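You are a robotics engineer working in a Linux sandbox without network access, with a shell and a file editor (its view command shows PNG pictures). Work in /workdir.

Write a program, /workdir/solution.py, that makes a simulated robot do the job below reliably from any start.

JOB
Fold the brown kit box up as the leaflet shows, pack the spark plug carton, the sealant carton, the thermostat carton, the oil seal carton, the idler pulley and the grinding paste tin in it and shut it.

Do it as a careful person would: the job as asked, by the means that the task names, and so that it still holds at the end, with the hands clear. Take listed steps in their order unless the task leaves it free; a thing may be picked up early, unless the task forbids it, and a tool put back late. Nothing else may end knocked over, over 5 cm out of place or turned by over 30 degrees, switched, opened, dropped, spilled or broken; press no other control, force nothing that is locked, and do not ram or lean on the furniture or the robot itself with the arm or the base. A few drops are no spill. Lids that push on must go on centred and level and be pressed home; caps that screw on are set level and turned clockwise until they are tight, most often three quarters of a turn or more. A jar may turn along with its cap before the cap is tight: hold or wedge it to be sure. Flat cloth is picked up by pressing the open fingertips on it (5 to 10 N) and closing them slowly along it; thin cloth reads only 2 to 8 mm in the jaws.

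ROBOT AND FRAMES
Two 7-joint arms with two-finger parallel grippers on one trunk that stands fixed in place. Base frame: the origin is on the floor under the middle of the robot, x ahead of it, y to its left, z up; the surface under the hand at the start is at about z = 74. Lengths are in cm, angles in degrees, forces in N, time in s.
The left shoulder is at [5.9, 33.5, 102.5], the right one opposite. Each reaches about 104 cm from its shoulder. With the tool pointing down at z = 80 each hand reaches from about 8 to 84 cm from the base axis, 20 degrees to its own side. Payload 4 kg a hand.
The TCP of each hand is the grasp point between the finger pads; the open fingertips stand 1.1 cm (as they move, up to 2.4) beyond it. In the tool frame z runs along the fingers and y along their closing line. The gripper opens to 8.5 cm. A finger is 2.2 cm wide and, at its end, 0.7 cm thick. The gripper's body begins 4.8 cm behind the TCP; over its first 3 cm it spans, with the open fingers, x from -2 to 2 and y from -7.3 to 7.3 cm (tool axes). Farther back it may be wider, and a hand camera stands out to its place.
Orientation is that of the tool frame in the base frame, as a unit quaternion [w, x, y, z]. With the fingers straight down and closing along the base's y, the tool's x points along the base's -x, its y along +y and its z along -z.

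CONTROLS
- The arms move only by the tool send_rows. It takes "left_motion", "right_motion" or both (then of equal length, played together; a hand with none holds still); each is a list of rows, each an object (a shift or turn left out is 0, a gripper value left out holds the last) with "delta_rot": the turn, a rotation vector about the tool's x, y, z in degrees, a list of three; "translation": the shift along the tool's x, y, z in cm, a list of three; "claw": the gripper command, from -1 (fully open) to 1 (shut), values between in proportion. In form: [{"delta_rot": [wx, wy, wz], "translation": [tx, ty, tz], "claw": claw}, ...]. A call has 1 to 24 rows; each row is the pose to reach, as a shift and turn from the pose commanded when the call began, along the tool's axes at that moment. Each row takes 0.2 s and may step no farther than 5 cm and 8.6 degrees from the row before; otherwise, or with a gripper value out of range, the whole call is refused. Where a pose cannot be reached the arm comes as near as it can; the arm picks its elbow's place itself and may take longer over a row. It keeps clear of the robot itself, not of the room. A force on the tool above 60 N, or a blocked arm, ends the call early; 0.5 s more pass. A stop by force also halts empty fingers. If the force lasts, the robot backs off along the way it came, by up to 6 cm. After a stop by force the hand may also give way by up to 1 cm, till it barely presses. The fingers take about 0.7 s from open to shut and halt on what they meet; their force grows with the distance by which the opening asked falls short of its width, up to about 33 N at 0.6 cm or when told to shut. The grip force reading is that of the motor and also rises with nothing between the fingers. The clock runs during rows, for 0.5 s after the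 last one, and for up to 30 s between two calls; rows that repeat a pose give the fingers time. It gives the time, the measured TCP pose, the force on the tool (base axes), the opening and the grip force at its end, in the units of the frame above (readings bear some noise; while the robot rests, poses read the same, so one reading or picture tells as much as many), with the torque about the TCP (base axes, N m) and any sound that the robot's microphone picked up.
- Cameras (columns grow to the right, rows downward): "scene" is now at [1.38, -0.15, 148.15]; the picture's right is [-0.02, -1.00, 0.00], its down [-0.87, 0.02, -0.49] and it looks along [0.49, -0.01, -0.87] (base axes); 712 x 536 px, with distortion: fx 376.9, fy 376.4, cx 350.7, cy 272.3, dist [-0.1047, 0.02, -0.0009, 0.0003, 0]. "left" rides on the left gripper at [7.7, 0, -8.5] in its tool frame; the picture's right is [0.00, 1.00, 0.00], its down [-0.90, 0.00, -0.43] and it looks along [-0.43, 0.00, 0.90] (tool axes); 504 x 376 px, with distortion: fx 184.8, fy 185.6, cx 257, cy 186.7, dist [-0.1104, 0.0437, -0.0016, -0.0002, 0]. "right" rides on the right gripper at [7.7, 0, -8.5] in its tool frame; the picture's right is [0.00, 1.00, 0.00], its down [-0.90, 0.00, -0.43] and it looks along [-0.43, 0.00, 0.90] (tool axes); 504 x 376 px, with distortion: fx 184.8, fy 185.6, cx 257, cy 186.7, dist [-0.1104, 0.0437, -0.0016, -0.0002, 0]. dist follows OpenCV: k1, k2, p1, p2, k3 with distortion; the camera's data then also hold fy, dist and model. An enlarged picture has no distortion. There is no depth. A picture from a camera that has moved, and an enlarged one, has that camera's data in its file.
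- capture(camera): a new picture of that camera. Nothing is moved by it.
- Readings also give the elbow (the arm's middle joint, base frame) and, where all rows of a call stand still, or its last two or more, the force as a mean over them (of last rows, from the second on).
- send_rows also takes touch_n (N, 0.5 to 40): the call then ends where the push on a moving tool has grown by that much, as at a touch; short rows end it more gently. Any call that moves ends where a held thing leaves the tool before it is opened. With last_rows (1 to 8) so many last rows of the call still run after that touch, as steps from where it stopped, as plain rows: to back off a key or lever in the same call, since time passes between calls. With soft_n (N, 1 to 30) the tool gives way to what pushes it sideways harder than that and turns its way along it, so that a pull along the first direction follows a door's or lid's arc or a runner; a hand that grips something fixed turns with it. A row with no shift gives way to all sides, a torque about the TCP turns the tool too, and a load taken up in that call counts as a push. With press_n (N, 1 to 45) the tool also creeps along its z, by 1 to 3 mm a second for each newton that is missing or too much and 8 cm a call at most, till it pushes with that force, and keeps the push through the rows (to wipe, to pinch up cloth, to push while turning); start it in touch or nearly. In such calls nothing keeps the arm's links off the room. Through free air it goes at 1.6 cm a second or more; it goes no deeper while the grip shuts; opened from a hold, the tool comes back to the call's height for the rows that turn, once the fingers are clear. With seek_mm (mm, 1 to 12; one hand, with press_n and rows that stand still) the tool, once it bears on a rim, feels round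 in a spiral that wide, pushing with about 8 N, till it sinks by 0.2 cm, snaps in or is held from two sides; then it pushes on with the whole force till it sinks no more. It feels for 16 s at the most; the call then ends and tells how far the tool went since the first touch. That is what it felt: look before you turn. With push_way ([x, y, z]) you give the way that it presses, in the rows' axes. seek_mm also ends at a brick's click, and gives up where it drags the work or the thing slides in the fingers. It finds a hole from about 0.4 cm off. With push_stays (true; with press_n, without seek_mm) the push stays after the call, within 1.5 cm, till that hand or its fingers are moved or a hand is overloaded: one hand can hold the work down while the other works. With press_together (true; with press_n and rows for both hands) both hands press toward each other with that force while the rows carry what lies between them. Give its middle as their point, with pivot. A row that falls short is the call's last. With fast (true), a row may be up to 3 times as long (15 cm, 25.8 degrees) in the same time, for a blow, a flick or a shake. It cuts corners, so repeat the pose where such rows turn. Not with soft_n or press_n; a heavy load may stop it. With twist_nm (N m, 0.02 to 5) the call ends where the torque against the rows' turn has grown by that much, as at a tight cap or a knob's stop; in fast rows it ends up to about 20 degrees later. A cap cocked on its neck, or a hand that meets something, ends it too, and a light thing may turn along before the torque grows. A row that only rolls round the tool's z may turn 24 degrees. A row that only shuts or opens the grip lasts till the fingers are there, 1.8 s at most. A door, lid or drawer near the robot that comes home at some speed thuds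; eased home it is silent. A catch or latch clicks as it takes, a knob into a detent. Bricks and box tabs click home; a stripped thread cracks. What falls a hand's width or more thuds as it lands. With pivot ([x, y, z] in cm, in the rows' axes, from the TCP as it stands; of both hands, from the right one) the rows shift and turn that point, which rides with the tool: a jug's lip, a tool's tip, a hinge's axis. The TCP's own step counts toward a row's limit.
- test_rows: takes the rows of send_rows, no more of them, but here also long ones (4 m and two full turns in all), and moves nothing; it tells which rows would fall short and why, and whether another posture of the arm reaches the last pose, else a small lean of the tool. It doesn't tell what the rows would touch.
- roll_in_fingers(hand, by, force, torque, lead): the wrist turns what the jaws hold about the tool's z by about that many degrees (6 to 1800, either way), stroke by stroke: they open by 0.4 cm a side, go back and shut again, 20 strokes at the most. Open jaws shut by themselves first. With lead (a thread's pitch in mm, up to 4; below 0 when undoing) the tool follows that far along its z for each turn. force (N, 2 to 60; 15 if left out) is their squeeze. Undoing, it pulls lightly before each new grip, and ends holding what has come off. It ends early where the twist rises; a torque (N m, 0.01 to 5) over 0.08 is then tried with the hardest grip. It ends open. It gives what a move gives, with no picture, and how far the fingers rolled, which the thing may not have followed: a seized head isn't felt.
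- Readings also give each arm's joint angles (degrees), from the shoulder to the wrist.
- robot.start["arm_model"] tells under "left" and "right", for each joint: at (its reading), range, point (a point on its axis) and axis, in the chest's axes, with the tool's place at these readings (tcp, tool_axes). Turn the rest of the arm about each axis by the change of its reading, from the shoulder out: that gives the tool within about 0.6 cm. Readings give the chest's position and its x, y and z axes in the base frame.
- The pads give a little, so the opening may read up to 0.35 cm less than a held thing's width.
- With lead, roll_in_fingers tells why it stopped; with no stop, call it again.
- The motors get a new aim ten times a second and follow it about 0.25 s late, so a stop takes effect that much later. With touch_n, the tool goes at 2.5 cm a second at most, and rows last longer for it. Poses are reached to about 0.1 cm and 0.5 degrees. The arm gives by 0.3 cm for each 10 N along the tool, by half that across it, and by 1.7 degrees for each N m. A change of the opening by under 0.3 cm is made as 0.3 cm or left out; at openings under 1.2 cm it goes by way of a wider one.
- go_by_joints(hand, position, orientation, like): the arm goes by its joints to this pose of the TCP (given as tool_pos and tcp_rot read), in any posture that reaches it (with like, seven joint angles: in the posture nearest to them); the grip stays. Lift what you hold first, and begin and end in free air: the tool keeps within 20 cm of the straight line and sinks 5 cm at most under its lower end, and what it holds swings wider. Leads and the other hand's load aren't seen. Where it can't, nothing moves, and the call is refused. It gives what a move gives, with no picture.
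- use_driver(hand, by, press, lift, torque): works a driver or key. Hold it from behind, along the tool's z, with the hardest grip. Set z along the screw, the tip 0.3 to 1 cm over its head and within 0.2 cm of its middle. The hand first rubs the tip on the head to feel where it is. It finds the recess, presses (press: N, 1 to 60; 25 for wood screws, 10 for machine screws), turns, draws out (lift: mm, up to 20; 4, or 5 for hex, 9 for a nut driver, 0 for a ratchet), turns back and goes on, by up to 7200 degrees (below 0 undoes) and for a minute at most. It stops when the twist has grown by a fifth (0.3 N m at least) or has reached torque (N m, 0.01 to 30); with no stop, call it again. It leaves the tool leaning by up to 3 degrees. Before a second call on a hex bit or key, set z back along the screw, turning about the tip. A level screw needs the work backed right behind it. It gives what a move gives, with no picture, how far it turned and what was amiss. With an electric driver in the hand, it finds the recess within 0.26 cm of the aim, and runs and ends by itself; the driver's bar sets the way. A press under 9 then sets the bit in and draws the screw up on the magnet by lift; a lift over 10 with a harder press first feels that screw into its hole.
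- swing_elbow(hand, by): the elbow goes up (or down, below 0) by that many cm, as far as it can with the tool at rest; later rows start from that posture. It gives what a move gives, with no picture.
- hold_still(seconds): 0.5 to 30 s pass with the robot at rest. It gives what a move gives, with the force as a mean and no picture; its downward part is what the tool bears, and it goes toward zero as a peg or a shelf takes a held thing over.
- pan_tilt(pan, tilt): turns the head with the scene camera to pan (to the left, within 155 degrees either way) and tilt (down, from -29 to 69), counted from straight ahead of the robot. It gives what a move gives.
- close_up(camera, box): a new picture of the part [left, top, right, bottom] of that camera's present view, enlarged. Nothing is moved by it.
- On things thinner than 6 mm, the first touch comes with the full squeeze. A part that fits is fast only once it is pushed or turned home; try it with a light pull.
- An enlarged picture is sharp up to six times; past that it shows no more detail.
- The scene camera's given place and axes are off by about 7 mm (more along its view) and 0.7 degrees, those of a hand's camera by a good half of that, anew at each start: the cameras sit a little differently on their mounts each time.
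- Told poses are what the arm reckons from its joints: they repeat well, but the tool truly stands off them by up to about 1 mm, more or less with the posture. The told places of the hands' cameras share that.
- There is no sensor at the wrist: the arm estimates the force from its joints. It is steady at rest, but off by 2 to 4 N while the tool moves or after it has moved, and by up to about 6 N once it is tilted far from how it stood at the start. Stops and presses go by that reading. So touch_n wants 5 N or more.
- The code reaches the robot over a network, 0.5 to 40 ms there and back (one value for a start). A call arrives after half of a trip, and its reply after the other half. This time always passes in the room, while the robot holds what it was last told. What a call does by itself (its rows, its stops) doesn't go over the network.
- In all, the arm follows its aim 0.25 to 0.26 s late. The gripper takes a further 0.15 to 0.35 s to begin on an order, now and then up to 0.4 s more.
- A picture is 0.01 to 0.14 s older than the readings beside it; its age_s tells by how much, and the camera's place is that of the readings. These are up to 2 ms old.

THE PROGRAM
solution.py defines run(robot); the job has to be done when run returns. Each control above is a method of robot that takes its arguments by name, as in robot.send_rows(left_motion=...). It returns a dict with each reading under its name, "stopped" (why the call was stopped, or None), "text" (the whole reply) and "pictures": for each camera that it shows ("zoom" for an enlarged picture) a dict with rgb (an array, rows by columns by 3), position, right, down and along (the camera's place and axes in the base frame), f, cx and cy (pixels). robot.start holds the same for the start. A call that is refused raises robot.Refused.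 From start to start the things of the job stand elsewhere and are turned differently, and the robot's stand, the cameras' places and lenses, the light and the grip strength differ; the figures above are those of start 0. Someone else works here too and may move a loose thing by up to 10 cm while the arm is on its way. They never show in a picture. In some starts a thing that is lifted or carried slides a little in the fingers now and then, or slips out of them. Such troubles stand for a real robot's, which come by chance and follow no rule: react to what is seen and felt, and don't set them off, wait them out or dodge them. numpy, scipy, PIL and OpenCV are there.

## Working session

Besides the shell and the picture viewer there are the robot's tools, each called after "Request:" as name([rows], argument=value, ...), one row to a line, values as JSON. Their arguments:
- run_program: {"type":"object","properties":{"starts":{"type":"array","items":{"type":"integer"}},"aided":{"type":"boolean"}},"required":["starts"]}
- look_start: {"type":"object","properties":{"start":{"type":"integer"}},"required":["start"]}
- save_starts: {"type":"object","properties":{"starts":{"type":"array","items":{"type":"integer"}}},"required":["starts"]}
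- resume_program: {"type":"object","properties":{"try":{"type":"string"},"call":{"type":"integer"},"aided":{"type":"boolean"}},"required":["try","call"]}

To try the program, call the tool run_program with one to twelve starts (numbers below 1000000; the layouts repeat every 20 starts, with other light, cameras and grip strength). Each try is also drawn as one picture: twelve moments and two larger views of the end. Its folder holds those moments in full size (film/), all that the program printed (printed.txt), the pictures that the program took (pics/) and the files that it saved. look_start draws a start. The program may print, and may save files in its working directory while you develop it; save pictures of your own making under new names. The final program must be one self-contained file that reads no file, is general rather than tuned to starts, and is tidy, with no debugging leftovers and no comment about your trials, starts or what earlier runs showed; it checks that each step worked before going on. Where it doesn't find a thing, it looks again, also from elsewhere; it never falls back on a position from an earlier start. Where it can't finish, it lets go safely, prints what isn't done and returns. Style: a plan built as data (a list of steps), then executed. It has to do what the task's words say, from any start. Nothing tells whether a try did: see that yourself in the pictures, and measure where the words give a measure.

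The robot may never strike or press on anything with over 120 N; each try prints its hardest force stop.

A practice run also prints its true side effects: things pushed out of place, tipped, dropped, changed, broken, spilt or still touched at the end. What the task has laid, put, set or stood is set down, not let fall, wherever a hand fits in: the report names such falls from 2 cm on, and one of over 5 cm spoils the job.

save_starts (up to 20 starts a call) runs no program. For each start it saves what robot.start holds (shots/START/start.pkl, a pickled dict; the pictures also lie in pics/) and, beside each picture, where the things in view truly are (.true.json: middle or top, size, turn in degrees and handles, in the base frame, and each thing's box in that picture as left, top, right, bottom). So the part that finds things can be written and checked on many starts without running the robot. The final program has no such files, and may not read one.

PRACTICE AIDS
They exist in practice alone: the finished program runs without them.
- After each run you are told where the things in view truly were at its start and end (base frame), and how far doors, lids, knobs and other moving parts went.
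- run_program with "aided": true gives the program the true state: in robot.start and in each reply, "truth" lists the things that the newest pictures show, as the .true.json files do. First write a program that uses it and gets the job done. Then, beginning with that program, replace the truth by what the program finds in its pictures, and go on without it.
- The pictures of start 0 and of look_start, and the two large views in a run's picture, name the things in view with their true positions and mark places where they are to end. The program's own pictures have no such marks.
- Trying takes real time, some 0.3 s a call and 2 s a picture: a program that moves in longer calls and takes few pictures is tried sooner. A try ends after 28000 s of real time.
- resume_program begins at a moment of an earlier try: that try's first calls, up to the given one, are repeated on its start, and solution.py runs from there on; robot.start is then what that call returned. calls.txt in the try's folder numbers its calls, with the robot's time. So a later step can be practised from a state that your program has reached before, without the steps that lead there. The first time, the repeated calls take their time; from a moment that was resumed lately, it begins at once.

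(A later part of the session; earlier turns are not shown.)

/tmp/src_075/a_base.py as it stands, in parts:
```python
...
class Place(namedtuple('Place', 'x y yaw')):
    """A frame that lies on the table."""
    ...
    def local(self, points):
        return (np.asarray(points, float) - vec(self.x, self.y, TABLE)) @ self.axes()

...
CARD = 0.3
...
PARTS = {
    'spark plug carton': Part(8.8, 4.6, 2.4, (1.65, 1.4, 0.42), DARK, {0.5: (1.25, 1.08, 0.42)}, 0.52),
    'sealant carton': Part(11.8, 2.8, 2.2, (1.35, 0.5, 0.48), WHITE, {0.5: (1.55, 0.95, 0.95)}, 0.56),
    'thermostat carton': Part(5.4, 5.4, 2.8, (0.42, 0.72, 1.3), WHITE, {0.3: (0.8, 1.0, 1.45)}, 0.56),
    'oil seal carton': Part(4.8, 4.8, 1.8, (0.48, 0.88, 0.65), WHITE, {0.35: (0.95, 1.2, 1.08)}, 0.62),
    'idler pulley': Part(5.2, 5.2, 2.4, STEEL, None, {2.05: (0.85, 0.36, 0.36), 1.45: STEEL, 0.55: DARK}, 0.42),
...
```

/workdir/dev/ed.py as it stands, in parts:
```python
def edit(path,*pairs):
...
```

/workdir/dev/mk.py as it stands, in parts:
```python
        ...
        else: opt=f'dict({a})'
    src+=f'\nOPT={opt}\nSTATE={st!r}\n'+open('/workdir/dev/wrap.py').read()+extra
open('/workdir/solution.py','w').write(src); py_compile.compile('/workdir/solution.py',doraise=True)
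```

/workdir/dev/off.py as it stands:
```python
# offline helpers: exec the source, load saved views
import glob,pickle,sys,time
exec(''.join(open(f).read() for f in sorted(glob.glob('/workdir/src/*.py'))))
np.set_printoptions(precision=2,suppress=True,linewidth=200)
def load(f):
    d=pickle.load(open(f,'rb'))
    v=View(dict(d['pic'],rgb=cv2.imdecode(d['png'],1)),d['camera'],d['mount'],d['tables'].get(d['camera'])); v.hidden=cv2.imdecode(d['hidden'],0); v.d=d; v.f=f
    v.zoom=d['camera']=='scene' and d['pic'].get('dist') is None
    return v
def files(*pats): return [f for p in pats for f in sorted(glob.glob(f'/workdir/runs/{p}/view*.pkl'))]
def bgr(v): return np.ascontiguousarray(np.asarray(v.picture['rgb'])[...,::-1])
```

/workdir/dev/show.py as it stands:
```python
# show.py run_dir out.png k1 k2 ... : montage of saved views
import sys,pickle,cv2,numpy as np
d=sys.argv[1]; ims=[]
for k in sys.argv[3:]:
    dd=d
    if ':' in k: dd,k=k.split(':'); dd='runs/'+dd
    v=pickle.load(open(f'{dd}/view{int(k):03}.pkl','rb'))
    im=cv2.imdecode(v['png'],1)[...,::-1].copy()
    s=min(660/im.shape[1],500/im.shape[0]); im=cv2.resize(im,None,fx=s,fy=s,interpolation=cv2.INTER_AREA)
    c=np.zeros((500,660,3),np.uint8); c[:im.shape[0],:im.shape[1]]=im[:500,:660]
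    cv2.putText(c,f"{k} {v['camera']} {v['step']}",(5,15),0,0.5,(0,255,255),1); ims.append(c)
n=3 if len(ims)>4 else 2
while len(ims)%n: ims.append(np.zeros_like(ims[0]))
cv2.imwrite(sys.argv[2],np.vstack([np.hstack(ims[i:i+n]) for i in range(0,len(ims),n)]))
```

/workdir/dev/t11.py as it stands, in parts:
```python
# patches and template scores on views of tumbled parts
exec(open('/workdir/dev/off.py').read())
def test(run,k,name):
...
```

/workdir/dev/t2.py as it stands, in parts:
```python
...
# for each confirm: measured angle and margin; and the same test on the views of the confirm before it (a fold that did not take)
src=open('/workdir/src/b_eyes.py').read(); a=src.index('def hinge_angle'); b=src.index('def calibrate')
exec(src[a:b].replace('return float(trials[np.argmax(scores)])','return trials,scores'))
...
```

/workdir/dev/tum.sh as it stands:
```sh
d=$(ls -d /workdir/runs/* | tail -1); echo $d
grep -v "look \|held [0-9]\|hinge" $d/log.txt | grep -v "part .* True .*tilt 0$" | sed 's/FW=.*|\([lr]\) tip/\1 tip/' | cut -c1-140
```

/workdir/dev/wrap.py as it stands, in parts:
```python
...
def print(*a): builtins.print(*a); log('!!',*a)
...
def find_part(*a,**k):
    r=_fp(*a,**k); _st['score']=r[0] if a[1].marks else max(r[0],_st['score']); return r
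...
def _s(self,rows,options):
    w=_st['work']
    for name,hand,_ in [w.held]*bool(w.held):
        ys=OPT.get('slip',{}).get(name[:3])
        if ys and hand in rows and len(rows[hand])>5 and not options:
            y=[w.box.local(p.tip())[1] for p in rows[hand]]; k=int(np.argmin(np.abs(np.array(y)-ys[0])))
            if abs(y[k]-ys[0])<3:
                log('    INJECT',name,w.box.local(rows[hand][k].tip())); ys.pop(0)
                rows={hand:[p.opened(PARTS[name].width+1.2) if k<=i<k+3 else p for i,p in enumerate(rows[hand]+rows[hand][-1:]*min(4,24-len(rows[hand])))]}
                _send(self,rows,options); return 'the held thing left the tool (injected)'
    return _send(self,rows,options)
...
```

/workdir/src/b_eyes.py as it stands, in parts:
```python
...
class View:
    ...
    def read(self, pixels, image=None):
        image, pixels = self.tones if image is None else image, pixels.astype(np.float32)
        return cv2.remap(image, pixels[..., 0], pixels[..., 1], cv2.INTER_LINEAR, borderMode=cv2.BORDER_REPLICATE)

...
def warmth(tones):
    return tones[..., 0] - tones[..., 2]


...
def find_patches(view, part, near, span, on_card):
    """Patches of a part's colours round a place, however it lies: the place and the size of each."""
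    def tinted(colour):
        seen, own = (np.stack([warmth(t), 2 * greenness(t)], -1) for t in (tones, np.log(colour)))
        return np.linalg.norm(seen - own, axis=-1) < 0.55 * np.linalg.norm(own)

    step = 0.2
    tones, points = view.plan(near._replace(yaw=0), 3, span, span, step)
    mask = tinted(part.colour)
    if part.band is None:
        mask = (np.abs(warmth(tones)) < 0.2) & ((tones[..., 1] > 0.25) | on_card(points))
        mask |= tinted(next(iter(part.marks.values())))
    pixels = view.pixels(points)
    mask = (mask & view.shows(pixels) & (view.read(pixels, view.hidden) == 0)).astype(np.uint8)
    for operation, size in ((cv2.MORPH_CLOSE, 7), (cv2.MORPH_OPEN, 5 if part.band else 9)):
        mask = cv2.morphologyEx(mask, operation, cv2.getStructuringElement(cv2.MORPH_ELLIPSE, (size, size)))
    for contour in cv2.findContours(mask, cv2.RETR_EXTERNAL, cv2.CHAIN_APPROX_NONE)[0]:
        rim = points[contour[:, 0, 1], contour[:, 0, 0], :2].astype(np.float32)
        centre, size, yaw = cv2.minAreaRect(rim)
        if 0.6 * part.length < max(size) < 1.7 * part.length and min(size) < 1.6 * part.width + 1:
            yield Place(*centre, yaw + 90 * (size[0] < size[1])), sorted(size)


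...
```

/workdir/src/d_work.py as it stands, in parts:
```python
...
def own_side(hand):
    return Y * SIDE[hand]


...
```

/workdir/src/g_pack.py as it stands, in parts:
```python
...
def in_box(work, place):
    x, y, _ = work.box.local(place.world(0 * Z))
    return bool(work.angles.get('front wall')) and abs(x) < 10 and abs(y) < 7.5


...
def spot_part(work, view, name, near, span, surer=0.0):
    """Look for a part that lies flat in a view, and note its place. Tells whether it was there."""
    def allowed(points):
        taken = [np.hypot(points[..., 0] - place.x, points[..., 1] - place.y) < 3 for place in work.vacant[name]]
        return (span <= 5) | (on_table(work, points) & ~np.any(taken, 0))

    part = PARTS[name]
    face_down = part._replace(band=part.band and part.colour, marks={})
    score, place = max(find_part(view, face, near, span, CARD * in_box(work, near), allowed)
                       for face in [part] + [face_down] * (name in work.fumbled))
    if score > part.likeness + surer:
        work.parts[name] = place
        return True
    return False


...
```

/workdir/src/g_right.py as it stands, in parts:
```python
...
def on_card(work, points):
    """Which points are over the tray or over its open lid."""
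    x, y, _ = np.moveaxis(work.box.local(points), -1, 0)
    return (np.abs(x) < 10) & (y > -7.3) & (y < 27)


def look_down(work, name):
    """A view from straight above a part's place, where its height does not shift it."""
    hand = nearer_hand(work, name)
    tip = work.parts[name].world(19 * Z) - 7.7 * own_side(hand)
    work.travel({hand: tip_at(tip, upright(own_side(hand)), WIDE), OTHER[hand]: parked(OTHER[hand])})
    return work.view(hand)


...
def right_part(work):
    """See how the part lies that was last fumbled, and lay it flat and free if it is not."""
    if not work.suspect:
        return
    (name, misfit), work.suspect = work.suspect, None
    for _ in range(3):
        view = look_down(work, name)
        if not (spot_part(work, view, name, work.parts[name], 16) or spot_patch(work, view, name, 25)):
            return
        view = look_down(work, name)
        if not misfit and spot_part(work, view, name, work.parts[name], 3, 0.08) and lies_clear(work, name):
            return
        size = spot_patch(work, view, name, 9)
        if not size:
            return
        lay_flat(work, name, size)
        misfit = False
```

Request:
resume_program(try="075_start163", call=178, aided=true)

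```text
start 163: the program ran to its end; ended at 658 s after 133 calls; force stops 0; side effects: idler pulley was let fall 2 cm into its place; picture: runs/078_start163/film.png
truly, at the start (base frame, cm): brown kit box middle [55.3, -21.7, 74.1], turned 28.0 degrees; spark plug carton middle [51.0, 21.3, 75.2], turned -13.0 degrees; brown kit box inside top [55.2, -21.6, 74.3], turned 28.0 degrees; sealant carton middle [50.4, 32.1, 75.1], turned -15.0 degrees; thermostat carton middle [56.6, -49.1, 75.4], turned 117.0 degrees; oil seal carton middle [68.9, -42.3, 74.9], turned -153.0 degrees; idler pulley middle [63.7, -57.9, 75.2], turned -91.0 degrees; grinding paste tin middle [65.3, 28.4, 75.2], turned -121.0 degrees; brown kit box left front ear middle [48.6, -37.4, 74.1], turned to -0.0 degrees (shut 90.0, open 0.0); brown kit box lid flap middle [40.7, 5.7, 74.1], turned to 0.0 degrees (shut 90.0, open 0.0); brown kit box left side middle [43.5, -28.0, 74.1], turned to 0.0 degrees (shut 90.0, open 0.0); brown kit box wall top middle [61.7, -33.9, 74.1], turned to -0.0 degrees (shut 90.0, open 0.0); brown kit box front wall middle [60.3, -31.3, 74.1], turned to -0.0 degrees (shut 90.0, open 0.0); brown kit box inner wall middle [63.1, -36.5, 74.1], turned to -0.0 degrees (shut 90.0, open 0.0); brown kit box lid middle [45.4, -3.0, 74.1], turned to -0.0 degrees (shut 90.0, open 0.0); brown kit box right lid wing middle [56.0, 3.0, 74.1], turned to 0.0 degrees (shut 90.0, open 0.0)
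truly, at the end (base frame, cm): brown kit box middle [49.9, -9.9, 74.1], turned 2.0 degrees; spark plug carton middle [43.6, -12.5, 75.5], turned 92.0 degrees; brown kit box inside top [49.9, -9.7, 74.3], turned 2.0 degrees; sealant carton middle [50.4, 32.1, 75.1], turned -15.0 degrees; thermostat carton middle [56.6, -49.1, 75.4], turned 117.0 degrees; oil seal carton middle [68.9, -42.3, 74.9], turned -153.0 degrees; idler pulley middle [52.6, -17.8, 80.8], turned -85.0 degrees; grinding paste tin middle [64.7, 28.2, 75.2], turned -120.0 degrees; brown kit box lid flap middle [49.0, 17.4, 84.2], turned to 65.2 degrees (shut 90.0, open 0.0); brown kit box lid middle [49.2, 10.3, 79.1], turned to -0.4 degrees (shut 90.0, open 0.0); brown kit box wall top middle [50.1, -17.7, 79.5], turned to 84.9 degrees (shut 90.0, open 0.0); brown kit box left lid wing middle [39.1, 9.5, 81.1], turned to 90.5 degrees (shut 90.0, open 0.0); brown kit box front wall middle [50.1, -18.1, 76.8], turned to 89.5 degrees (shut 90.0, open 0.0); brown kit box right lid wing middle [59.4, 10.1, 81.1], turned to 91.3 degrees (shut 90.0, open 0.0); brown kit box inner wall middle [50.1, -17.4, 76.9], turned to 94.2 degrees (shut 90.0, open 0.0); brown kit box left front ear middle [42.3, -18.0, 76.9], turned to 89.6 degrees (shut 90.0, open 0.0)
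truly, parts that move: brown kit box left front ear turns from 90 (shut) to 0 (open) degrees: -0 at the start, -0 to 89.6 on the way, 89.6 at the end; brown kit box lid flap turns from 90 (shut) to 0 (open) degrees: 0 at the start, 0 to 66.3 on the way, 65.2 at the end; brown kit box left side turns from 90 (shut) to 0 (open) degrees: 0 at the start, 0 to 89 on the way, 89 at the end; brown kit box wall top turns from 90 (shut) to 0 (open) degrees: -0 at the start, -0 to 85.5 on the way, 84.9 at the end; brown kit box front wall turns from 90 (shut) to 0 (open) degrees: -0 at the start, -0 to 89.5 on the way, 89.5 at the end; brown kit box inner wall turns from 90 (shut) to 0 (open) degrees: -0 at the start, -0 to 94.2 on the way, 94.2 at the end; brown kit box lid turns from 90 (shut) to 0 (open) degrees: -0 at the start, -0.4 to -0 on the way, -0.4 at the end; brown kit box right lid wing turns from 90 (shut) to 0 (open) degrees: 0 at the start, 0 to 91.4 on the way, 91.3 at the end
pack the spark plug carton: the held thing left the tool (injected)
pack the idler pulley: the held thing left the tool (injected)
pack the idler pulley: the idler pulley is not in the fingers
pack the idler pulley: the idler pulley is not in the fingers
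pack the idler pulley: the idler pulley is not in the fingers
pack the idler pulley: the idler pulley is not in the fingers
pack the idler pulley: the idler pulley is not in the fingers
Not done: pack the idler pulley
```

```bash
cd /workdir; bash dev/tum.sh
```

```text
/workdir/runs/078_start163
#19 pack the spark plug carton call 178 t=402
    INJECT spark plug carton [ 4.9  14.28 20.1 ]
!! pack the spark plug carton: the held thing left the tool (injected)
    part 3 spark p True score 0.71 at [52.5  3.1] err [0.1 0.1 0. ] z1.6 tilt 1
    part 4 spark p True score 0.69 at [52.3  3.2] err [-0.1  0.2  1. ] z1.6 tilt 1
    patch 4 spark p [3.4 8.9] at [ 3.6 13. ] err [0.6 0.3] z1.6 tilt 1
    grip [0.  0.  0.  0.  1.  2.4]
#20 pack the idler pulley call 228 t=517
    INJECT idler pulley [ 2.49 -7.77  9.  ]
!! pack the idler pulley: the held thing left the tool (injected)
    part 14 idler p False score 0.38 at [-0.3  3.9] err [-3.3 11.8  0. ] z6.8 tilt 6
    patch 14 idler p [1.4 7.2] at [24.3 10.7] err [21.  19.4] z6.8 tilt 6
    part 15 idler p False score 0.39 at [73.6  1.6] err [21.  19.4  0. ] z6.8 tilt 6
    patch 15 idler p [2.8 6.4] at [18.2  3.3] err [15.2 11.8] z6.8 tilt 6
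    grip [0.  0.  0.  0.  2.4 1.2]
!! pack the idler pulley: the idler pulley is not in the fingers
    part 17 idler p False score 0.29 at [67.8 -6. ] err [15.2 11.8  0. ] z6.8 tilt 6
    patch 17 idler p None at [18.2  3.3] err [15.2 11.8] z6.8 tilt 6
    part 18 idler p False score 0.16 at [67.8 -6. ] err [15.2 11.8  0. ] z6.8 tilt 6
    part 18 idler p False score 0.33 at [67.8 -6. ] err [15.2 11.8  0. ] z6.8 tilt 6
    part 19 idler p True score 0.62 at [65.  28.4] err [12.4 46.2  0. ] z6.8 tilt 6
    part 20 idler p True score 0.46 at [65.7 28.2] err [13.1 46.   0. ] z6.8 tilt 6
!! pack the idler pulley: the idler pulley is not in the fingers
    part 22 idler p True score 0.47 at [65.3 27.8] err [12.7 45.6  0. ] z6.8 tilt 6
    patch 23 idler p None at [17.1 37. ] err [12.7 45.6] z6.8 tilt 6
    part 24 idler p True score 0.57 at [65.1 28.3] err [12.5 46.1  0. ] z6.8 tilt 6
!! pack the idler pulley: the idler pulley is not in the fingers
    part 26 idler p True score 0.46 at [64.9 27.9] err [12.3 45.7  0. ] z6.8 tilt 6
    patch 27 idler p None at [16.5 37.2] err [12.3 45.7] z6.8 tilt 6
    part 28 idler p True score 0.54 at [64.7 28.3] err [12.1 46.1  0. ] z6.8 tilt 6
!! pack the idler pulley: the idler pulley is not in the fingers
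    part 30 idler p True score 0.48 at [64.8 27.9] err [12.2 45.7  0. ] z6.8 tilt 6
    patch 31 idler p [5.5 5.7] at [ 9.9 35. ] err [ 5.8 43.3] z6.8 tilt 6
    grip [0.  0.  0.  0.  2.4 3.9]
!! pack the idler pulley: the idler pulley is not in the fingers
!! Not done: pack the idler pulley
```

```bash
cd /workdir; python3 dev/show.py runs/078_start163 /tmp/a.png 14 15 18 20; grep -n "bw=" runs/078_start163/log.txt | cut -c1-100 | tail -3
```

```text
(no output)
```

View /tmp/a.png

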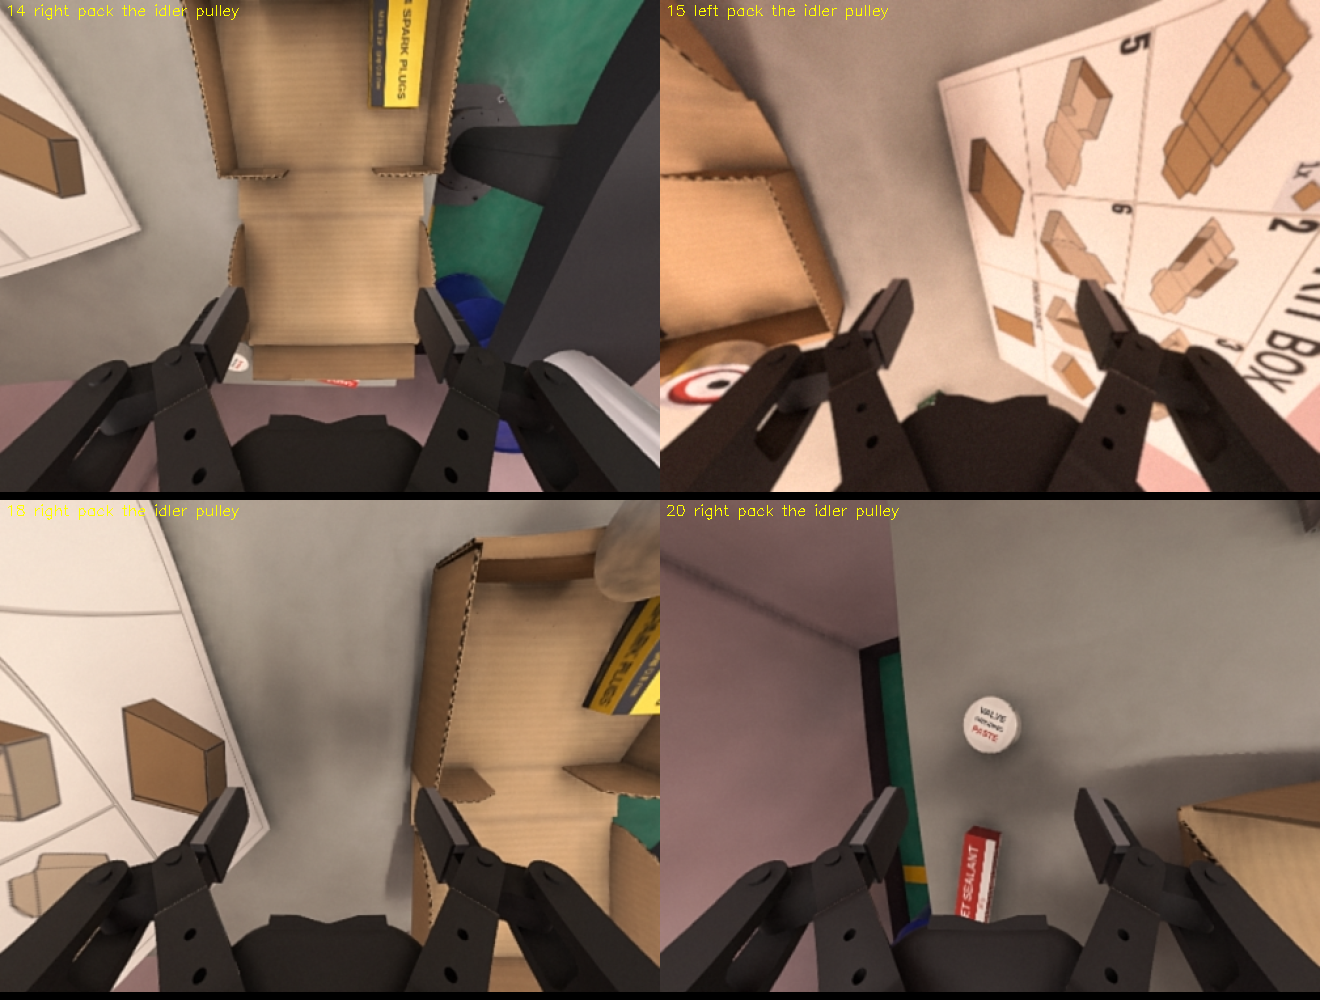

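```bash
cd /workdir; cat > /tmp/e.py <<'EOF'
import sys; sys.path.insert(0,'/workdir/dev')
from ed import edit
edit('src/b_eyes.py',
("""        mask = (np.abs(warmth(tones)) < 0.2) & ((tones[..., 1] > 0.25) | on_card(points))
""","""        grey = np.abs(warmth(tones)) < 0.2
        mask = grey & ((tones[..., 1] > np.median(tones[grey, 1]) + 0.25) | on_card(points))
"""),
("and min(size) < 1.6 * part.width + 1:","and 0.7 * part.height < min(size) < 1.6 * part.width + 1:"))
edit('src/g_pack.py',
("""    face_down = part._replace(band=part.band and part.colour, marks={})
    score, place = max(find_part(view, face, near, span, CARD * in_box(work, near), allowed)
                       for face in [part] + [face_down] * (name in work.fumbled))
""","""    face_down = [part._replace(band=part.colour, marks={})] if part.band and name in work.fumbled else []
    score, place = max(find_part(view, face, near, span, CARD * in_box(work, near), allowed)
                       for face in [part] + face_down)
"""))
edit('src/g_right.py',
("def look_down(work, name):","def look_down(work, name, outward=0.0):"),
("- 7.7 * own_side(hand)","+ (outward - 7.7) * own_side(hand)"),
("        view = look_down(work, name)\n        if not (spot_part","        view = look_down(work, name, 8)\n        if not (spot_part"))
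edit('dev/wrap.py',
("for i,p in enumerate(rows[hand]+rows[hand][-1:]*min(4,24-len(rows[hand])))]}","for i,p in enumerate((rows[hand][:k+2]+rows[hand][k+1:k+2]*3)[:24])]}"))
EOF
python3 /tmp/e.py; python3 dev/t11.py | grep "idler\|grind" | cut -c1-150;  python3 dev/mk.py "save=1,slip={'idl':[-6],'sea':[19],'the':[-8],'gri':[30],'oil':[-10]}" runs/075_start163/state19.pkl
```

```text
123 10 idler p tilt 90 off-vertical 21 scores [0.12 0.3 ] [([0.2, 0.4, 5.0], [3.0, 4.9])]
123 11 idler p tilt 90 off-vertical 21 scores [0.06 0.28] [([-0.2, 1.1, 0.5], [2.9, 4.7])]
123 12 idler p tilt 90 off-vertical 20 scores [0.1  0.29] [([-0.5, 0.5, -2.7], [2.9, 5.0])]
123 17 idler p tilt 90 off-vertical 4 scores [0.09 0.31] [([-0.2, -0.1, -10.0], [3.0, 4.8])]
123 28 grindin tilt 180 off-vertical 20 scores [0.76 0.83] [([6.7, 2.4, 19.9], [3.7, 3.8]), ([0.7, 0.2, -14.4], [4.0, 5.1])]
123 29 grindin tilt 180 off-vertical 19 scores [0.74 0.82] [([0.3, 0.7, -41.0], [4.2, 5.0])]
123 30 grindin tilt 180 off-vertical 20 scores [0.74 0.81] [([-0.0, 0.9, 44.2], [4.2, 5.2])]
123 7 idler p tilt 0 off-vertical 23 scores [0.88 0.13] [([-0.6, -0.1, 22.8], [4.3, 4.3])]
123 25 grindin tilt 0 off-vertical 23 scores [0.82 0.84] [([0.2, 0.6, 31.0], [4.0, 4.8])]
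resume at call 178
```

Request:
resume_program(try="075_start163", call=178, aided=true)

```text
start 163: the program ran to its end; ended at 1174 s after 387 calls; force stops 0; side effects: none; picture: runs/079_start163/film.png
truly, at the start (base frame, cm): brown kit box middle [55.3, -21.7, 74.1], turned 28.0 degrees; spark plug carton middle [51.0, 21.3, 75.2], turned -13.0 degrees; brown kit box inside top [55.2, -21.6, 74.3], turned 28.0 degrees; sealant carton middle [50.4, 32.1, 75.1], turned -15.0 degrees; thermostat carton middle [56.6, -49.1, 75.4], turned 117.0 degrees; oil seal carton middle [68.9, -42.3, 74.9], turned -153.0 degrees; idler pulley middle [63.7, -57.9, 75.2], turned -91.0 degrees; grinding paste tin middle [65.3, 28.4, 75.2], turned -121.0 degrees; brown kit box left front ear middle [48.6, -37.4, 74.1], turned to -0.0 degrees (shut 90.0, open 0.0); brown kit box lid flap middle [40.7, 5.7, 74.1], turned to 0.0 degrees (shut 90.0, open 0.0); brown kit box left side middle [43.5, -28.0, 74.1], turned to 0.0 degrees (shut 90.0, open 0.0); brown kit box wall top middle [61.7, -33.9, 74.1], turned to -0.0 degrees (shut 90.0, open 0.0); brown kit box front wall middle [60.3, -31.3, 74.1], turned to -0.0 degrees (shut 90.0, open 0.0); brown kit box inner wall middle [63.1, -36.5, 74.1], turned to -0.0 degrees (shut 90.0, open 0.0); brown kit box lid middle [45.4, -3.0, 74.1], turned to -0.0 degrees (shut 90.0, open 0.0); brown kit box right lid wing middle [56.0, 3.0, 74.1], turned to 0.0 degrees (shut 90.0, open 0.0)
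truly, at the end (base frame, cm): brown kit box middle [54.7, -8.0, 74.1], turned 6.0 degrees; spark plug carton middle [47.9, -11.0, 75.5], turned -80.0 degrees; brown kit box inside top [54.7, -7.8, 74.3], turned 6.0 degrees; sealant carton middle [57.3, -1.8, 75.4], turned 6.0 degrees; thermostat carton middle [62.1, -11.2, 75.7], turned -95.0 degrees; oil seal carton middle [67.3, -31.5, 74.9], turned 175.0 degrees; idler pulley middle [48.0, -3.9, 75.5], turned 52.0 degrees; grinding paste tin middle [56.5, -7.9, 75.5], turned -88.0 degrees; brown kit box lid flap middle [51.6, 21.4, 79.6], turned to 52.3 degrees (shut 90.0, open 0.0); brown kit box wall top middle [55.5, -15.8, 79.5], turned to 85.2 degrees (shut 90.0, open 0.0); brown kit box lid middle [52.5, 12.9, 76.4], turned to -0.9 degrees (shut 90.0, open 0.0); brown kit box front wall middle [55.6, -16.1, 76.8], turned to 89.5 degrees (shut 90.0, open 0.0); brown kit box left lid wing middle [42.3, 11.8, 78.5], turned to 90.4 degrees (shut 90.0, open 0.0); brown kit box inner wall middle [55.5, -15.4, 76.9], turned to 94.0 degrees (shut 90.0, open 0.0); brown kit box right lid wing middle [62.9, 14.0, 78.4], turned to 80.9 degrees (shut 90.0, open 0.0); brown kit box left front ear middle [47.8, -16.6, 76.9], turned to 89.6 degrees (shut 90.0, open 0.0)
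truly, parts that move: brown kit box left front ear turns from 90 (shut) to 0 (open) degrees: -0 at the start, -0 to 89.6 on the way, 89.6 at the end; brown kit box lid flap turns from 90 (shut) to 0 (open) degrees: 0 at the start, 0 to 66.3 on the way, 52.3 at the end; brown kit box left side turns from 90 (shut) to 0 (open) degrees: 0 at the start, 0 to 89 on the way, 89 at the end; brown kit box wall top turns from 90 (shut) to 0 (open) degrees: -0 at the start, -0 to 85.5 on the way, 85.2 at the end; brown kit box front wall turns from 90 (shut) to 0 (open) degrees: -0 at the start, -0 to 89.5 on the way, 89.5 at the end; brown kit box inner wall turns from 90 (shut) to 0 (open) degrees: -0 at the start, -0 to 94 on the way, 94 at the end; brown kit box lid turns from 90 (shut) to 0 (open) degrees: -0 at the start, -2.5 to -0 on the way, -0.9 at the end; brown kit box right lid wing turns from 90 (shut) to 0 (open) degrees: 0 at the start, 0 to 91.4 on the way, 80.9 at the end
pack the idler pulley: the held thing left the tool (injected)
pack the sealant carton: the held thing left the tool (injected)
pack the thermostat carton: the held thing left the tool (injected)
pack the thermostat carton: stopped in row 7 (right hand): the held thing left the tool; the commanded pose is now the measured one
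pack the grinding paste tin: the held thing left the tool (injected)
pack the oil seal carton: the held thing left the tool (injected)
pack the oil seal carton: stopped in row 4 (right hand): the force on the tool changed by as much as was asked; the commanded pose now lies on the row's line, as far along as the tool got
pack the oil seal carton: stopped in row 4 (right hand): the force on the tool changed by as much as was asked; the commanded pose now lies on the row's line, as far along as the tool got
pack the oil seal carton: stopped in row 4 (right hand): the force on the tool changed by as much as was asked; the commanded pose now lies on the row's line, as far along as the tool got
pack the oil seal carton: stopped in row 4 (right hand): the force on the tool changed by as much as was asked; the commanded pose now lies on the row's line, as far along as the tool got
pack the oil seal carton: stopped in row 4 (right hand): the force on the tool changed by as much as was asked; the commanded pose now lies on the row's line, as far along as the tool got
Not done: pack the oil seal carton
```

```bash
cd /workdir; bash dev/tum.sh
```

```text
/workdir/runs/079_start163
#19 pack the spark plug carton call 178 t=402
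#20 pack the idler pulley call 199 t=443
    INJECT idler pulley [ 1.82 -4.84  9.  ]
!! pack the idler pulley: the held thing left the tool (injected)
    patch 8 idler p [5.1 5.1] at [ 1.2 -2.5] err [0.1 0. ] z1.5 tilt 0
    grip [180.   18.    0.    0.    1.    3.5]
    223 492s r tip[ 16.7 -18.6   1. ] F[-0. -1. -0.] w5.19 stopped in row 8 (right hand): the force on the tool changed by as much as was as
#21 pack the sealant carton call 248 t=530
    INJECT sealant carton [ 1.03 20.09 20.1 ]
!! pack the sealant carton: the held thing left the tool (injected)
    patch 19 sealant [ 2.  11.8] at [ 3.  19.1] err [0.1 0.5] z1.5 tilt 0
    grip [0.  0.  0.  0.  1.6 2.8]
    272 583s bw=5 lid=-2 flap=66 nwing=90 nbe=87 fw=89 fwing=91 fbe=87 |l tip[19.3 29.4  1.5] F[-2.  1.  1.] w2.81 stopped in row 8 (left ha
#22 pack the thermostat carton call 297 t=640
    INJECT thermostat carton [ 4.06 -7.77  9.  ]
!! pack the thermostat carton: the held thing left the tool (injected)
    part 29 thermos True score 0.74 at [ 55.2 -24. ] err [-0.1 -0.   0. ] z1.4 tilt 180
    part 30 thermos True score 0.82 at [ 55.4 -23.9] err [0.1 0.1 0. ] z1.4 tilt 180
    part 31 thermos True score 0.79 at [ 55.4 -24.1] err [ 0.1 -0.1 -1. ] z1.4 tilt 180
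    319 679s r tip[ 4.6 -8.6  9.1] F[ 1. -1. -0.] w1.64 stopped in row 7 (right hand): the held thing left the tool; the commanded pose is n
!! pack the thermostat carton: stopped in row 7 (right hand): the held thing left the tool; the commanded pose is now the measured one
    part 33 thermos True score 0.66 at [ 55.5 -23.7] err [-0.1  0.2 -2. ] z1.4 tilt 180
    part 34 thermos True score 0.83 at [ 55.6 -23.8] err [0.  0.1 0. ] z1.4 tilt 180
    part 35 thermos True score 0.80 at [ 55.6 -24. ] err [ 0.  -0.1 -1. ] z1.4 tilt 180
    part 37 thermos True score 0.79 at [ 3.8 -1.9] err [-0. -0.  2.] z1.7 tilt 180
    part 38 thermos True score 0.69 at [ 6.  -4.1] err [-0.1 -0.1  0. ] z1.7 tilt 180
#23 pack the grinding paste tin call 347 t=726
    INJECT grinding paste tin [13.28 29.88 20.1 ]
    354 738s l tip[12.2 27.2 20.1] F[1. 0. 0.] w0.00 heard: thud 
!! pack the grinding paste tin: the held thing left the tool (injected)
#24 pack the oil seal carton call 382 t=789
    INJECT oil seal carton [  2.75 -11.22   9.  ]
!! pack the oil seal carton: the held thing left the tool (injected)
    part 49 oil sea False score 0.29 at [ 57.5 -16.5] err [-2.7  2.5 -9. ] z2.4 tilt 90
    patch 49 oil sea [2.5 5.2] at [  4.7 -11.5] err [0.3 0.1] z2.4 tilt 90
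    part 50 oil sea False score 0.38 at [ 60.5 -18.9] err [0.3 0.1 2.3] z2.4 tilt 90
    patch 50 oil sea [1.9 5. ] at [  4.4 -11.6] err [0.1 0. ] z2.4 tilt 90
    grip [270.    0.    0.    0.    2.4   3.8]
    405 836s r tip[  9.8 -25.2   2.9] F[ 1. -1.  0.] w4.72 stopped in row 7 (right hand): the force on the tool changed by as much as was as
    part 52 oil sea False score 0.37 at [ 67. -32.] err [-0.2 -0.2  0. ] z2.4 tilt 90
    patch 52 oil sea [1.6 5. ] at [  9.9 -24.6] err [-0.   0.5] z2.4 tilt 90
    part 53 oil sea False score 0.36 at [ 67.2 -31.3] err [-0.   0.5  0. ] z2.4 tilt 90
    patch 53 oil sea [1.8 4.8] at [ 10.  -25.2] err [ 0.1 -0.1] z2.4 tilt 90
    grip [180.    0.    0.    0.    2.4   0.6]
    431 891s r tip[-0.2 -1.3  3.4] F[ 0. -1.  1.] w4.72 stopped in row 4 (right hand): the force on the tool changed by as much as was asked
!! pack the oil seal carton: stopped in row 4 (right hand): the force on the tool changed by as much as was asked; the commanded pose now li
    patch 60 oil sea [3.2 4.4] at [  9.9 -27.3] err [0.6 0. ] z0.9 tilt 0
    grip [180.   0.   0.   0.   1.   2.]
    462 957s r tip[-0.2 -1.3  3.5] F[-1.  0.  0.] w4.72 stopped in row 4 (right hand): the force on the tool changed by as much as was asked
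!! pack the oil seal carton: stopped in row 4 (right hand): the force on the tool changed by as much as was asked; the commanded pose now li
    patch 67 oil sea [3.  4.4] at [ 10.7 -26.6] err [0.  0.6] z0.9 tilt 0
    grip [0.  0.  0.  0.  1.  1.8]
    494 1025s r tip[-0.2 -1.4  3.4] F[-1. -0. -1.] w4.72 stopped in row 4 (right hand): the force on the tool changed by as much as was aske
!! pack the oil seal carton: stopped in row 4 (right hand): the force on the tool changed by as much as was asked; the commanded pose now li
    patch 74 oil sea [3.  4.4] at [ 10.4 -26.9] err [ 0.1 -0.6] z0.9 tilt 0
    grip [0.  0.  0.  0.  1.  1.8]
    526 1094s r tip[-0.2 -1.4  3.4] F[-0. -1.  1.] w4.72 stopped in row 4 (right hand): the force on the tool changed by as much as was aske
!! pack the oil seal carton: stopped in row 4 (right hand): the force on the tool changed by as much as was asked; the commanded pose now li
    patch 81 oil sea [3.  4.4] at [ 10.7 -26.7] err [-0.   0.7] z0.9 tilt 0
    grip [0.  0.  0.  0.  1.  1.8]
    558 1161s r tip[-0.3 -1.4  3.4] F[0. 0. 0.] w4.72 stopped in row 4 (right hand): the force on the tool changed by as much as was asked; 
!! pack the oil seal carton: stopped in row 4 (right hand): the force on the tool changed by as much as was asked; the commanded pose now li
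    560 1166s r tip[ 10.6 -26.4   6.4] F[-1.  1. -1.] w1.52 stopped in row 15 (right hand): the held thing left the tool; the commanded pose
    562 1169s r tip[ 10.5 -26.4   1.8] F[-1. -1.  0.] w0.00 stopped in row 4 (right hand): the force on the tool changed by as much as was a
    joint margin (0, 'r7') force 7.38
!! Not done: pack the oil seal carton
```

```bash
cd /workdir; sed -n '/#23/,/#24/p' runs/079_start163/log.txt | grep -v "held [0-9]" | cut -c1-120; python3 - <<'EOF'
import re
for l in open('/workdir/runs/079_start163/joints.txt'):
    m=re.findall(r'\[ *([-\d ]+)\] tip\[([-\d ]+)\] att\[([-\d ]+)\]',l)
    for q,t,a in m:
        q=list(map(int,q.split()))
        if abs(q[6])>165 or abs(q[5])>112: print(l[:22],q,t,a)
EOF
```

```text
#23 pack the grinding paste tin call 347 t=726
    part 39 grindin True score 0.79 at [65.2 28.4] err [-0.1  0.   0. ] z1.2 tilt 0
    look 40 agree 0.92 moved [0.   0.01 0.03] err [-0.05 -0.04  0.12]
    INJECT grinding paste tin [13.28 29.88 20.1 ]
    354 738s FW=90 wt=85 iw=94 lid=-2 flap=66 nfe=90 fwing=91 fbe=87 |l tip[12.2 27.2 20.1] F[1. 0. 0.] w0.00 heard: thu
!! pack the grinding paste tin: the held thing left the tool (injected)
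    part 41 grindin True score 0.80 at [62.2 18.5] err [-0.   0.1  0. ] z1.2 tilt 0
    part 42 grindin True score 0.84 at [62.2 18.4] err [-0.  0.  0.] z1.2 tilt 0
    part 43 grindin True score 0.76 at [62.2 18.5] err [-0.   0.1  0. ] z1.2 tilt 0
    look 44 agree 0.92 moved [-0.01 -0.    0.18] err [-0.06 -0.05  0.3 ]
    part 45 grindin True score 0.85 at [0.7 0.9] err [ 0.  -0.1  0. ] z1.5 tilt 0
    part 46 grindin True score 0.82 at [6.7 1.6] err [-0. -0.  0.] z1.5 tilt 0
#24 pack the oil seal carton call 382 t=789
417  oil seal carton   [-42, 93, -102, 52, -129, -88, 168]  67 -32  84 50  0 89
418  oil seal carton   [-42, 100, -100, 52, -126, -85, 173]  67 -32  76 50  0 90
419  oil seal carton   [-43, 96, -101, 47, -127, -90, 175]  67 -36  80 50  0 90
```

```bash
cd /workdir; python3 - <<'EOF'
exec(open('/workdir/dev/off.py').read())
for k in list(range(1,60)):
    d=pickle.load(open(f'runs/079_start163/view{k:03}.pkl','rb')); t=d['truth'].get('grinding paste tin'); b=d['tbox'] and Place(*d['tbox'])
    if k in(2,9,16,18,21,23,27,33,44,46,47,48,49,50,51,52,55,57,58,59): print(k,d['n'],d['camera'],d['step'][9:16],np.round(b,1),t and b.local(t['centre']).round(1),d['tangles'].get('back wall'))
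EOF
sed -n '/^381/,/^390/p' runs/079_start163/joints.txt | cut -c1-150 | head -3; grep "^37[5-9]\|^38[01]" runs/079_start163/joints.txt | cut -c1-120
```

```text
2 181 scene spark p [49.9 -9.8  1.8] [16.6 37.7  1.2] 33.3
9 216 scene idler p [49.9 -9.8  1.8] [16.6 37.7  1.2] 33.2
16 250 left sealant [49.8 -9.8  1.8] [16.7 37.7  1.2] 33.1
18 262 left sealant [49.8 -9.8  1.8] [16.7 37.7  1.2] 1.3
21 275 left sealant [49.8 -9.8  1.8] [16.7 37.7  1.2] 4.6
23 279 left sealant [49.8 -9.8  1.8] [16.7 37.7  1.2] 4.6
27 299 right thermos [49.8 -9.8  1.9] [16.7 37.7  1.2] 4.6
33 325 right thermos [49.8 -9.8  1.8] [16.7 37.7  1.2] 4.6
44 365 scene grindin [49.8 -9.8  1.8] [13.3 27.8  1.2] 4.1
46 381 right grindin [54.7 -8.   6.3] [ 1.7 -0.2  1.5] 10.5
47 384 right oil sea [54.7 -8.   6.2] [ 1.7 -0.2  1.5] 10.5
48 385 scene oil sea [54.7 -8.   6.2] [ 1.7 -0.2  1.5] 10.5
49 395 right oil sea [54.7 -8.   6.3] [ 1.7 -0.2  1.5] 10.5
50 397 right oil sea [54.7 -8.   6.3] [ 1.7 -0.2  1.5] 10.5
51 399 scene oil sea [54.7 -8.   6.2] [ 1.7 -0.2  1.5] 10.5
52 408 right oil sea [54.7 -8.   6.3] [ 1.7 -0.2  1.5] 10.5
55 421 right oil sea [54.7 -8.   6.3] [ 1.7 -0.2  1.5] 10.5
57 425 right oil sea [54.7 -8.   6.3] [ 1.7 -0.2  1.5] 10.5
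58 426 scene oil sea [54.7 -8.   6.3] [ 1.7 -0.2  1.5] 10.5
59 439 right oil sea [54.7 -8.   6.3] [ 1.7 -0.2  1.5] 10.5
375 inding paste tin  | [  -6   63  -68   91 -119  -70   18] tip[51 -9 79] att[0 0 2]
376 inding paste tin  | [  -5   65  -66   92 -116  -67   16] tip[51 -9 76] att[0 0 2]
377 inding paste tin  | [  -5   65  -66   92 -116  -67   16] tip[51 -9 76] att[0 0 2]
378 inding paste tin  | [  -3   69  -66   80 -117  -72   24] tip[56 -8 76] att[0 0 2]
379 inding paste tin  | [  -3   64  -68   77 -120  -76   27] tip[56 -8 81] att[0 0 2]
380 inding paste tin  | [  -1   60  -71   85 -123  -76   17] tip[50 -5 85] att[0 0 2]
```

```bash
cd /workdir; python3 - <<'EOF'
exec(open('/workdir/dev/off.py').read())
for k in (43,44,45,46):
    d=pickle.load(open(f'runs/079_start163/view{k:03}.pkl','rb')); b=Place(*d['tbox'])
    print(k,d['n'],np.round(b,1),{n[:5]:b.local(t['centre']).round(1).tolist() for n,t in d['truth'].items() if n in PARTS},{n:v for n,v in d['tangles'].items() if n in('back wall','flap','far wing')})
EOF
sed -n '/#23/,/#24/p' runs/079_start163/log.txt | grep "held 3[67]" | cut -c1-120
```

```text
43 364 [49.8 -9.8  1.8] {'spark': [-6.4, -2.3, 1.5], 'seala': [3.3, 5.8, 1.4], 'therm': [6.1, -3.9, 1.7], 'oil s': [18.1, -33.1, 0.9], 'idler': [-6.2, 4.8, 1.5], 'grind': [13.3, 27.8, 1.2]} {'back wall': 4.1, 'flap': 65.7, 'far wing': 91.3}
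44 365 [49.8 -9.8  1.8] {'spark': [-6.4, -2.3, 1.5], 'seala': [3.3, 5.8, 1.4], 'therm': [6.1, -3.9, 1.7], 'oil s': [18.1, -33.1, 0.9], 'idler': [-6.2, 4.8, 1.5], 'grind': [13.3, 27.8, 1.2]} {'back wall': 4.1, 'flap': 65.7, 'far wing': 91.3}
45 374 [51.  -7.8  2.9] {'spark': [-7.1, -2.2, 1.5], 'seala': [3.3, 5.8, 1.4], 'therm': [6.2, -3.9, 1.7], 'oil s': [16.1, -35.4, 0.9], 'idler': [-6.3, 4.8, 1.5], 'grind': [-0.6, -1.0, 1.5]} {'back wall': 10.5, 'flap': 52.3, 'far wing': 80.8}
46 381 [54.7 -8.   6.3] {'spark': [-7.1, -2.2, 1.5], 'seala': [3.3, 5.9, 1.4], 'therm': [7.0, -4.0, 1.7], 'oil s': [10.4, -35.6, 0.9], 'idler': [-6.2, 4.8, 1.5], 'grind': [1.7, -0.2, 1.5]} {'back wall': 10.5, 'flap': 52.3, 'far wing': 80.8}
      held 367 [-0.2 -0.1  0.4] yaw -2 tilt 0 w7.22 [ 1. -1.  1.]
      held 368 [-0.2  0.1 -0.4] yaw -3 tilt 0 w4.68 [-2. -3.  1.]
      held 369 [-0.  -0.  -0.1] yaw 0 tilt 1 w4.45 [-0. -1.  2.]
      held 370 [-0.1  0.  -0.1] yaw 0 tilt 1 w4.45 [-1.  3.  7.]
      held 371 [-0.2  0.1  5. ] yaw 0 tilt 0 w5.93 [-1. -1. -1.]
      held 376 [-0.1  0.1  0.7] yaw 0 tilt 0 w6.01 [-0. -1.  0.]
      held 377 [-0.1  0.1  0.4] yaw 0 tilt 0 w4.45 [-0. -1.  0.]
      held 378 [-0.1  0.1  0.4] yaw 0 tilt 0 w4.45 [-1.  0. -1.]
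      held 379 [-0.  -0.2  5.7] yaw 0 tilt 0 w5.34 [-2.  0. -4.]
```

```bash
cd /workdir; ls; ls src dev runs | head -150; wc -l src/*
```

```text
__pycache__
dev
pics
runs
shots
solution.py
src
start0
dev:
arm_const.py
cond.py
dry.py
e1.py
e10.py
e11.py
e12.py
e13.py
e14.py
e15.py
e16.py
e17.py
e2.py
e3.py
e4.py
e5.py
e6.py
e7.py
e8.py
e9.py
ed.py
fake.py
final_066.py
home.py
job0.py
job1.py
lib.py
log.sh
mk.py
mk.sh
off.py
pack.py
pack2.py
pack3.py
show.py
t1.py
t10.py
t11.py
t2.py
t3.py
t4.py
t5.py
t5s.py
t6.py
t7.py
t8.py
t9.py
tops.py
tum.sh
tv.py
tv2.py
tv3.py
wrap.py
x_drop.py
x_latch.py

runs:
002_start0
003_start10
004_start10
005_start10
006_start10
007_start8
008_start8
009_start8
010_start8
011_start8
012_start8
013_start13
013_start8
014_start8
015_start8
016_start8
017_start8
018_start8
019_start8
020_start8
021_start8
022_start8
023_start8
024_start8
025_start8
026_start8
027_start8
028_start8
029_start8
030_start8
031_start8
032_start8
033_start8
034_start8
035_start8
036_start8
037_start8
038_start8
039_start8
040_start8
041_start8
042_start8
043_start8
044_start8
045_start8
046_start8
047_start8
048_start8
049_start8
050_start8
051_start8
052_start8
053_start8
054_start8
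055_start8
056_start8
057_start8
058_start0
058_start3
059_start100
059_start101
059_start102
059_start105
060_start101
061_start101
062_start121
062_start122
062_start123
062_start124
062_start126
062_start127
063_start127
064_start123
065_start128
065_start129
065_start130
065_start131
065_start132
065_start133
065_start134
065_start135
065_start136
065_start137
065_start138
065_start139
066_start154
066_start159
067_start140
067_start141
067_start142
067_start143
067_start144
  164 src/a_base.py
  380 src/b_eyes.py
  212 src/c_arms.py
  138 src/d_work.py
  163 src/e_ready.py
  239 src/f_fold.py
  209 src/g_pack.py
   74 src/g_right.py
   80 src/h_run.py
 1659 total
```

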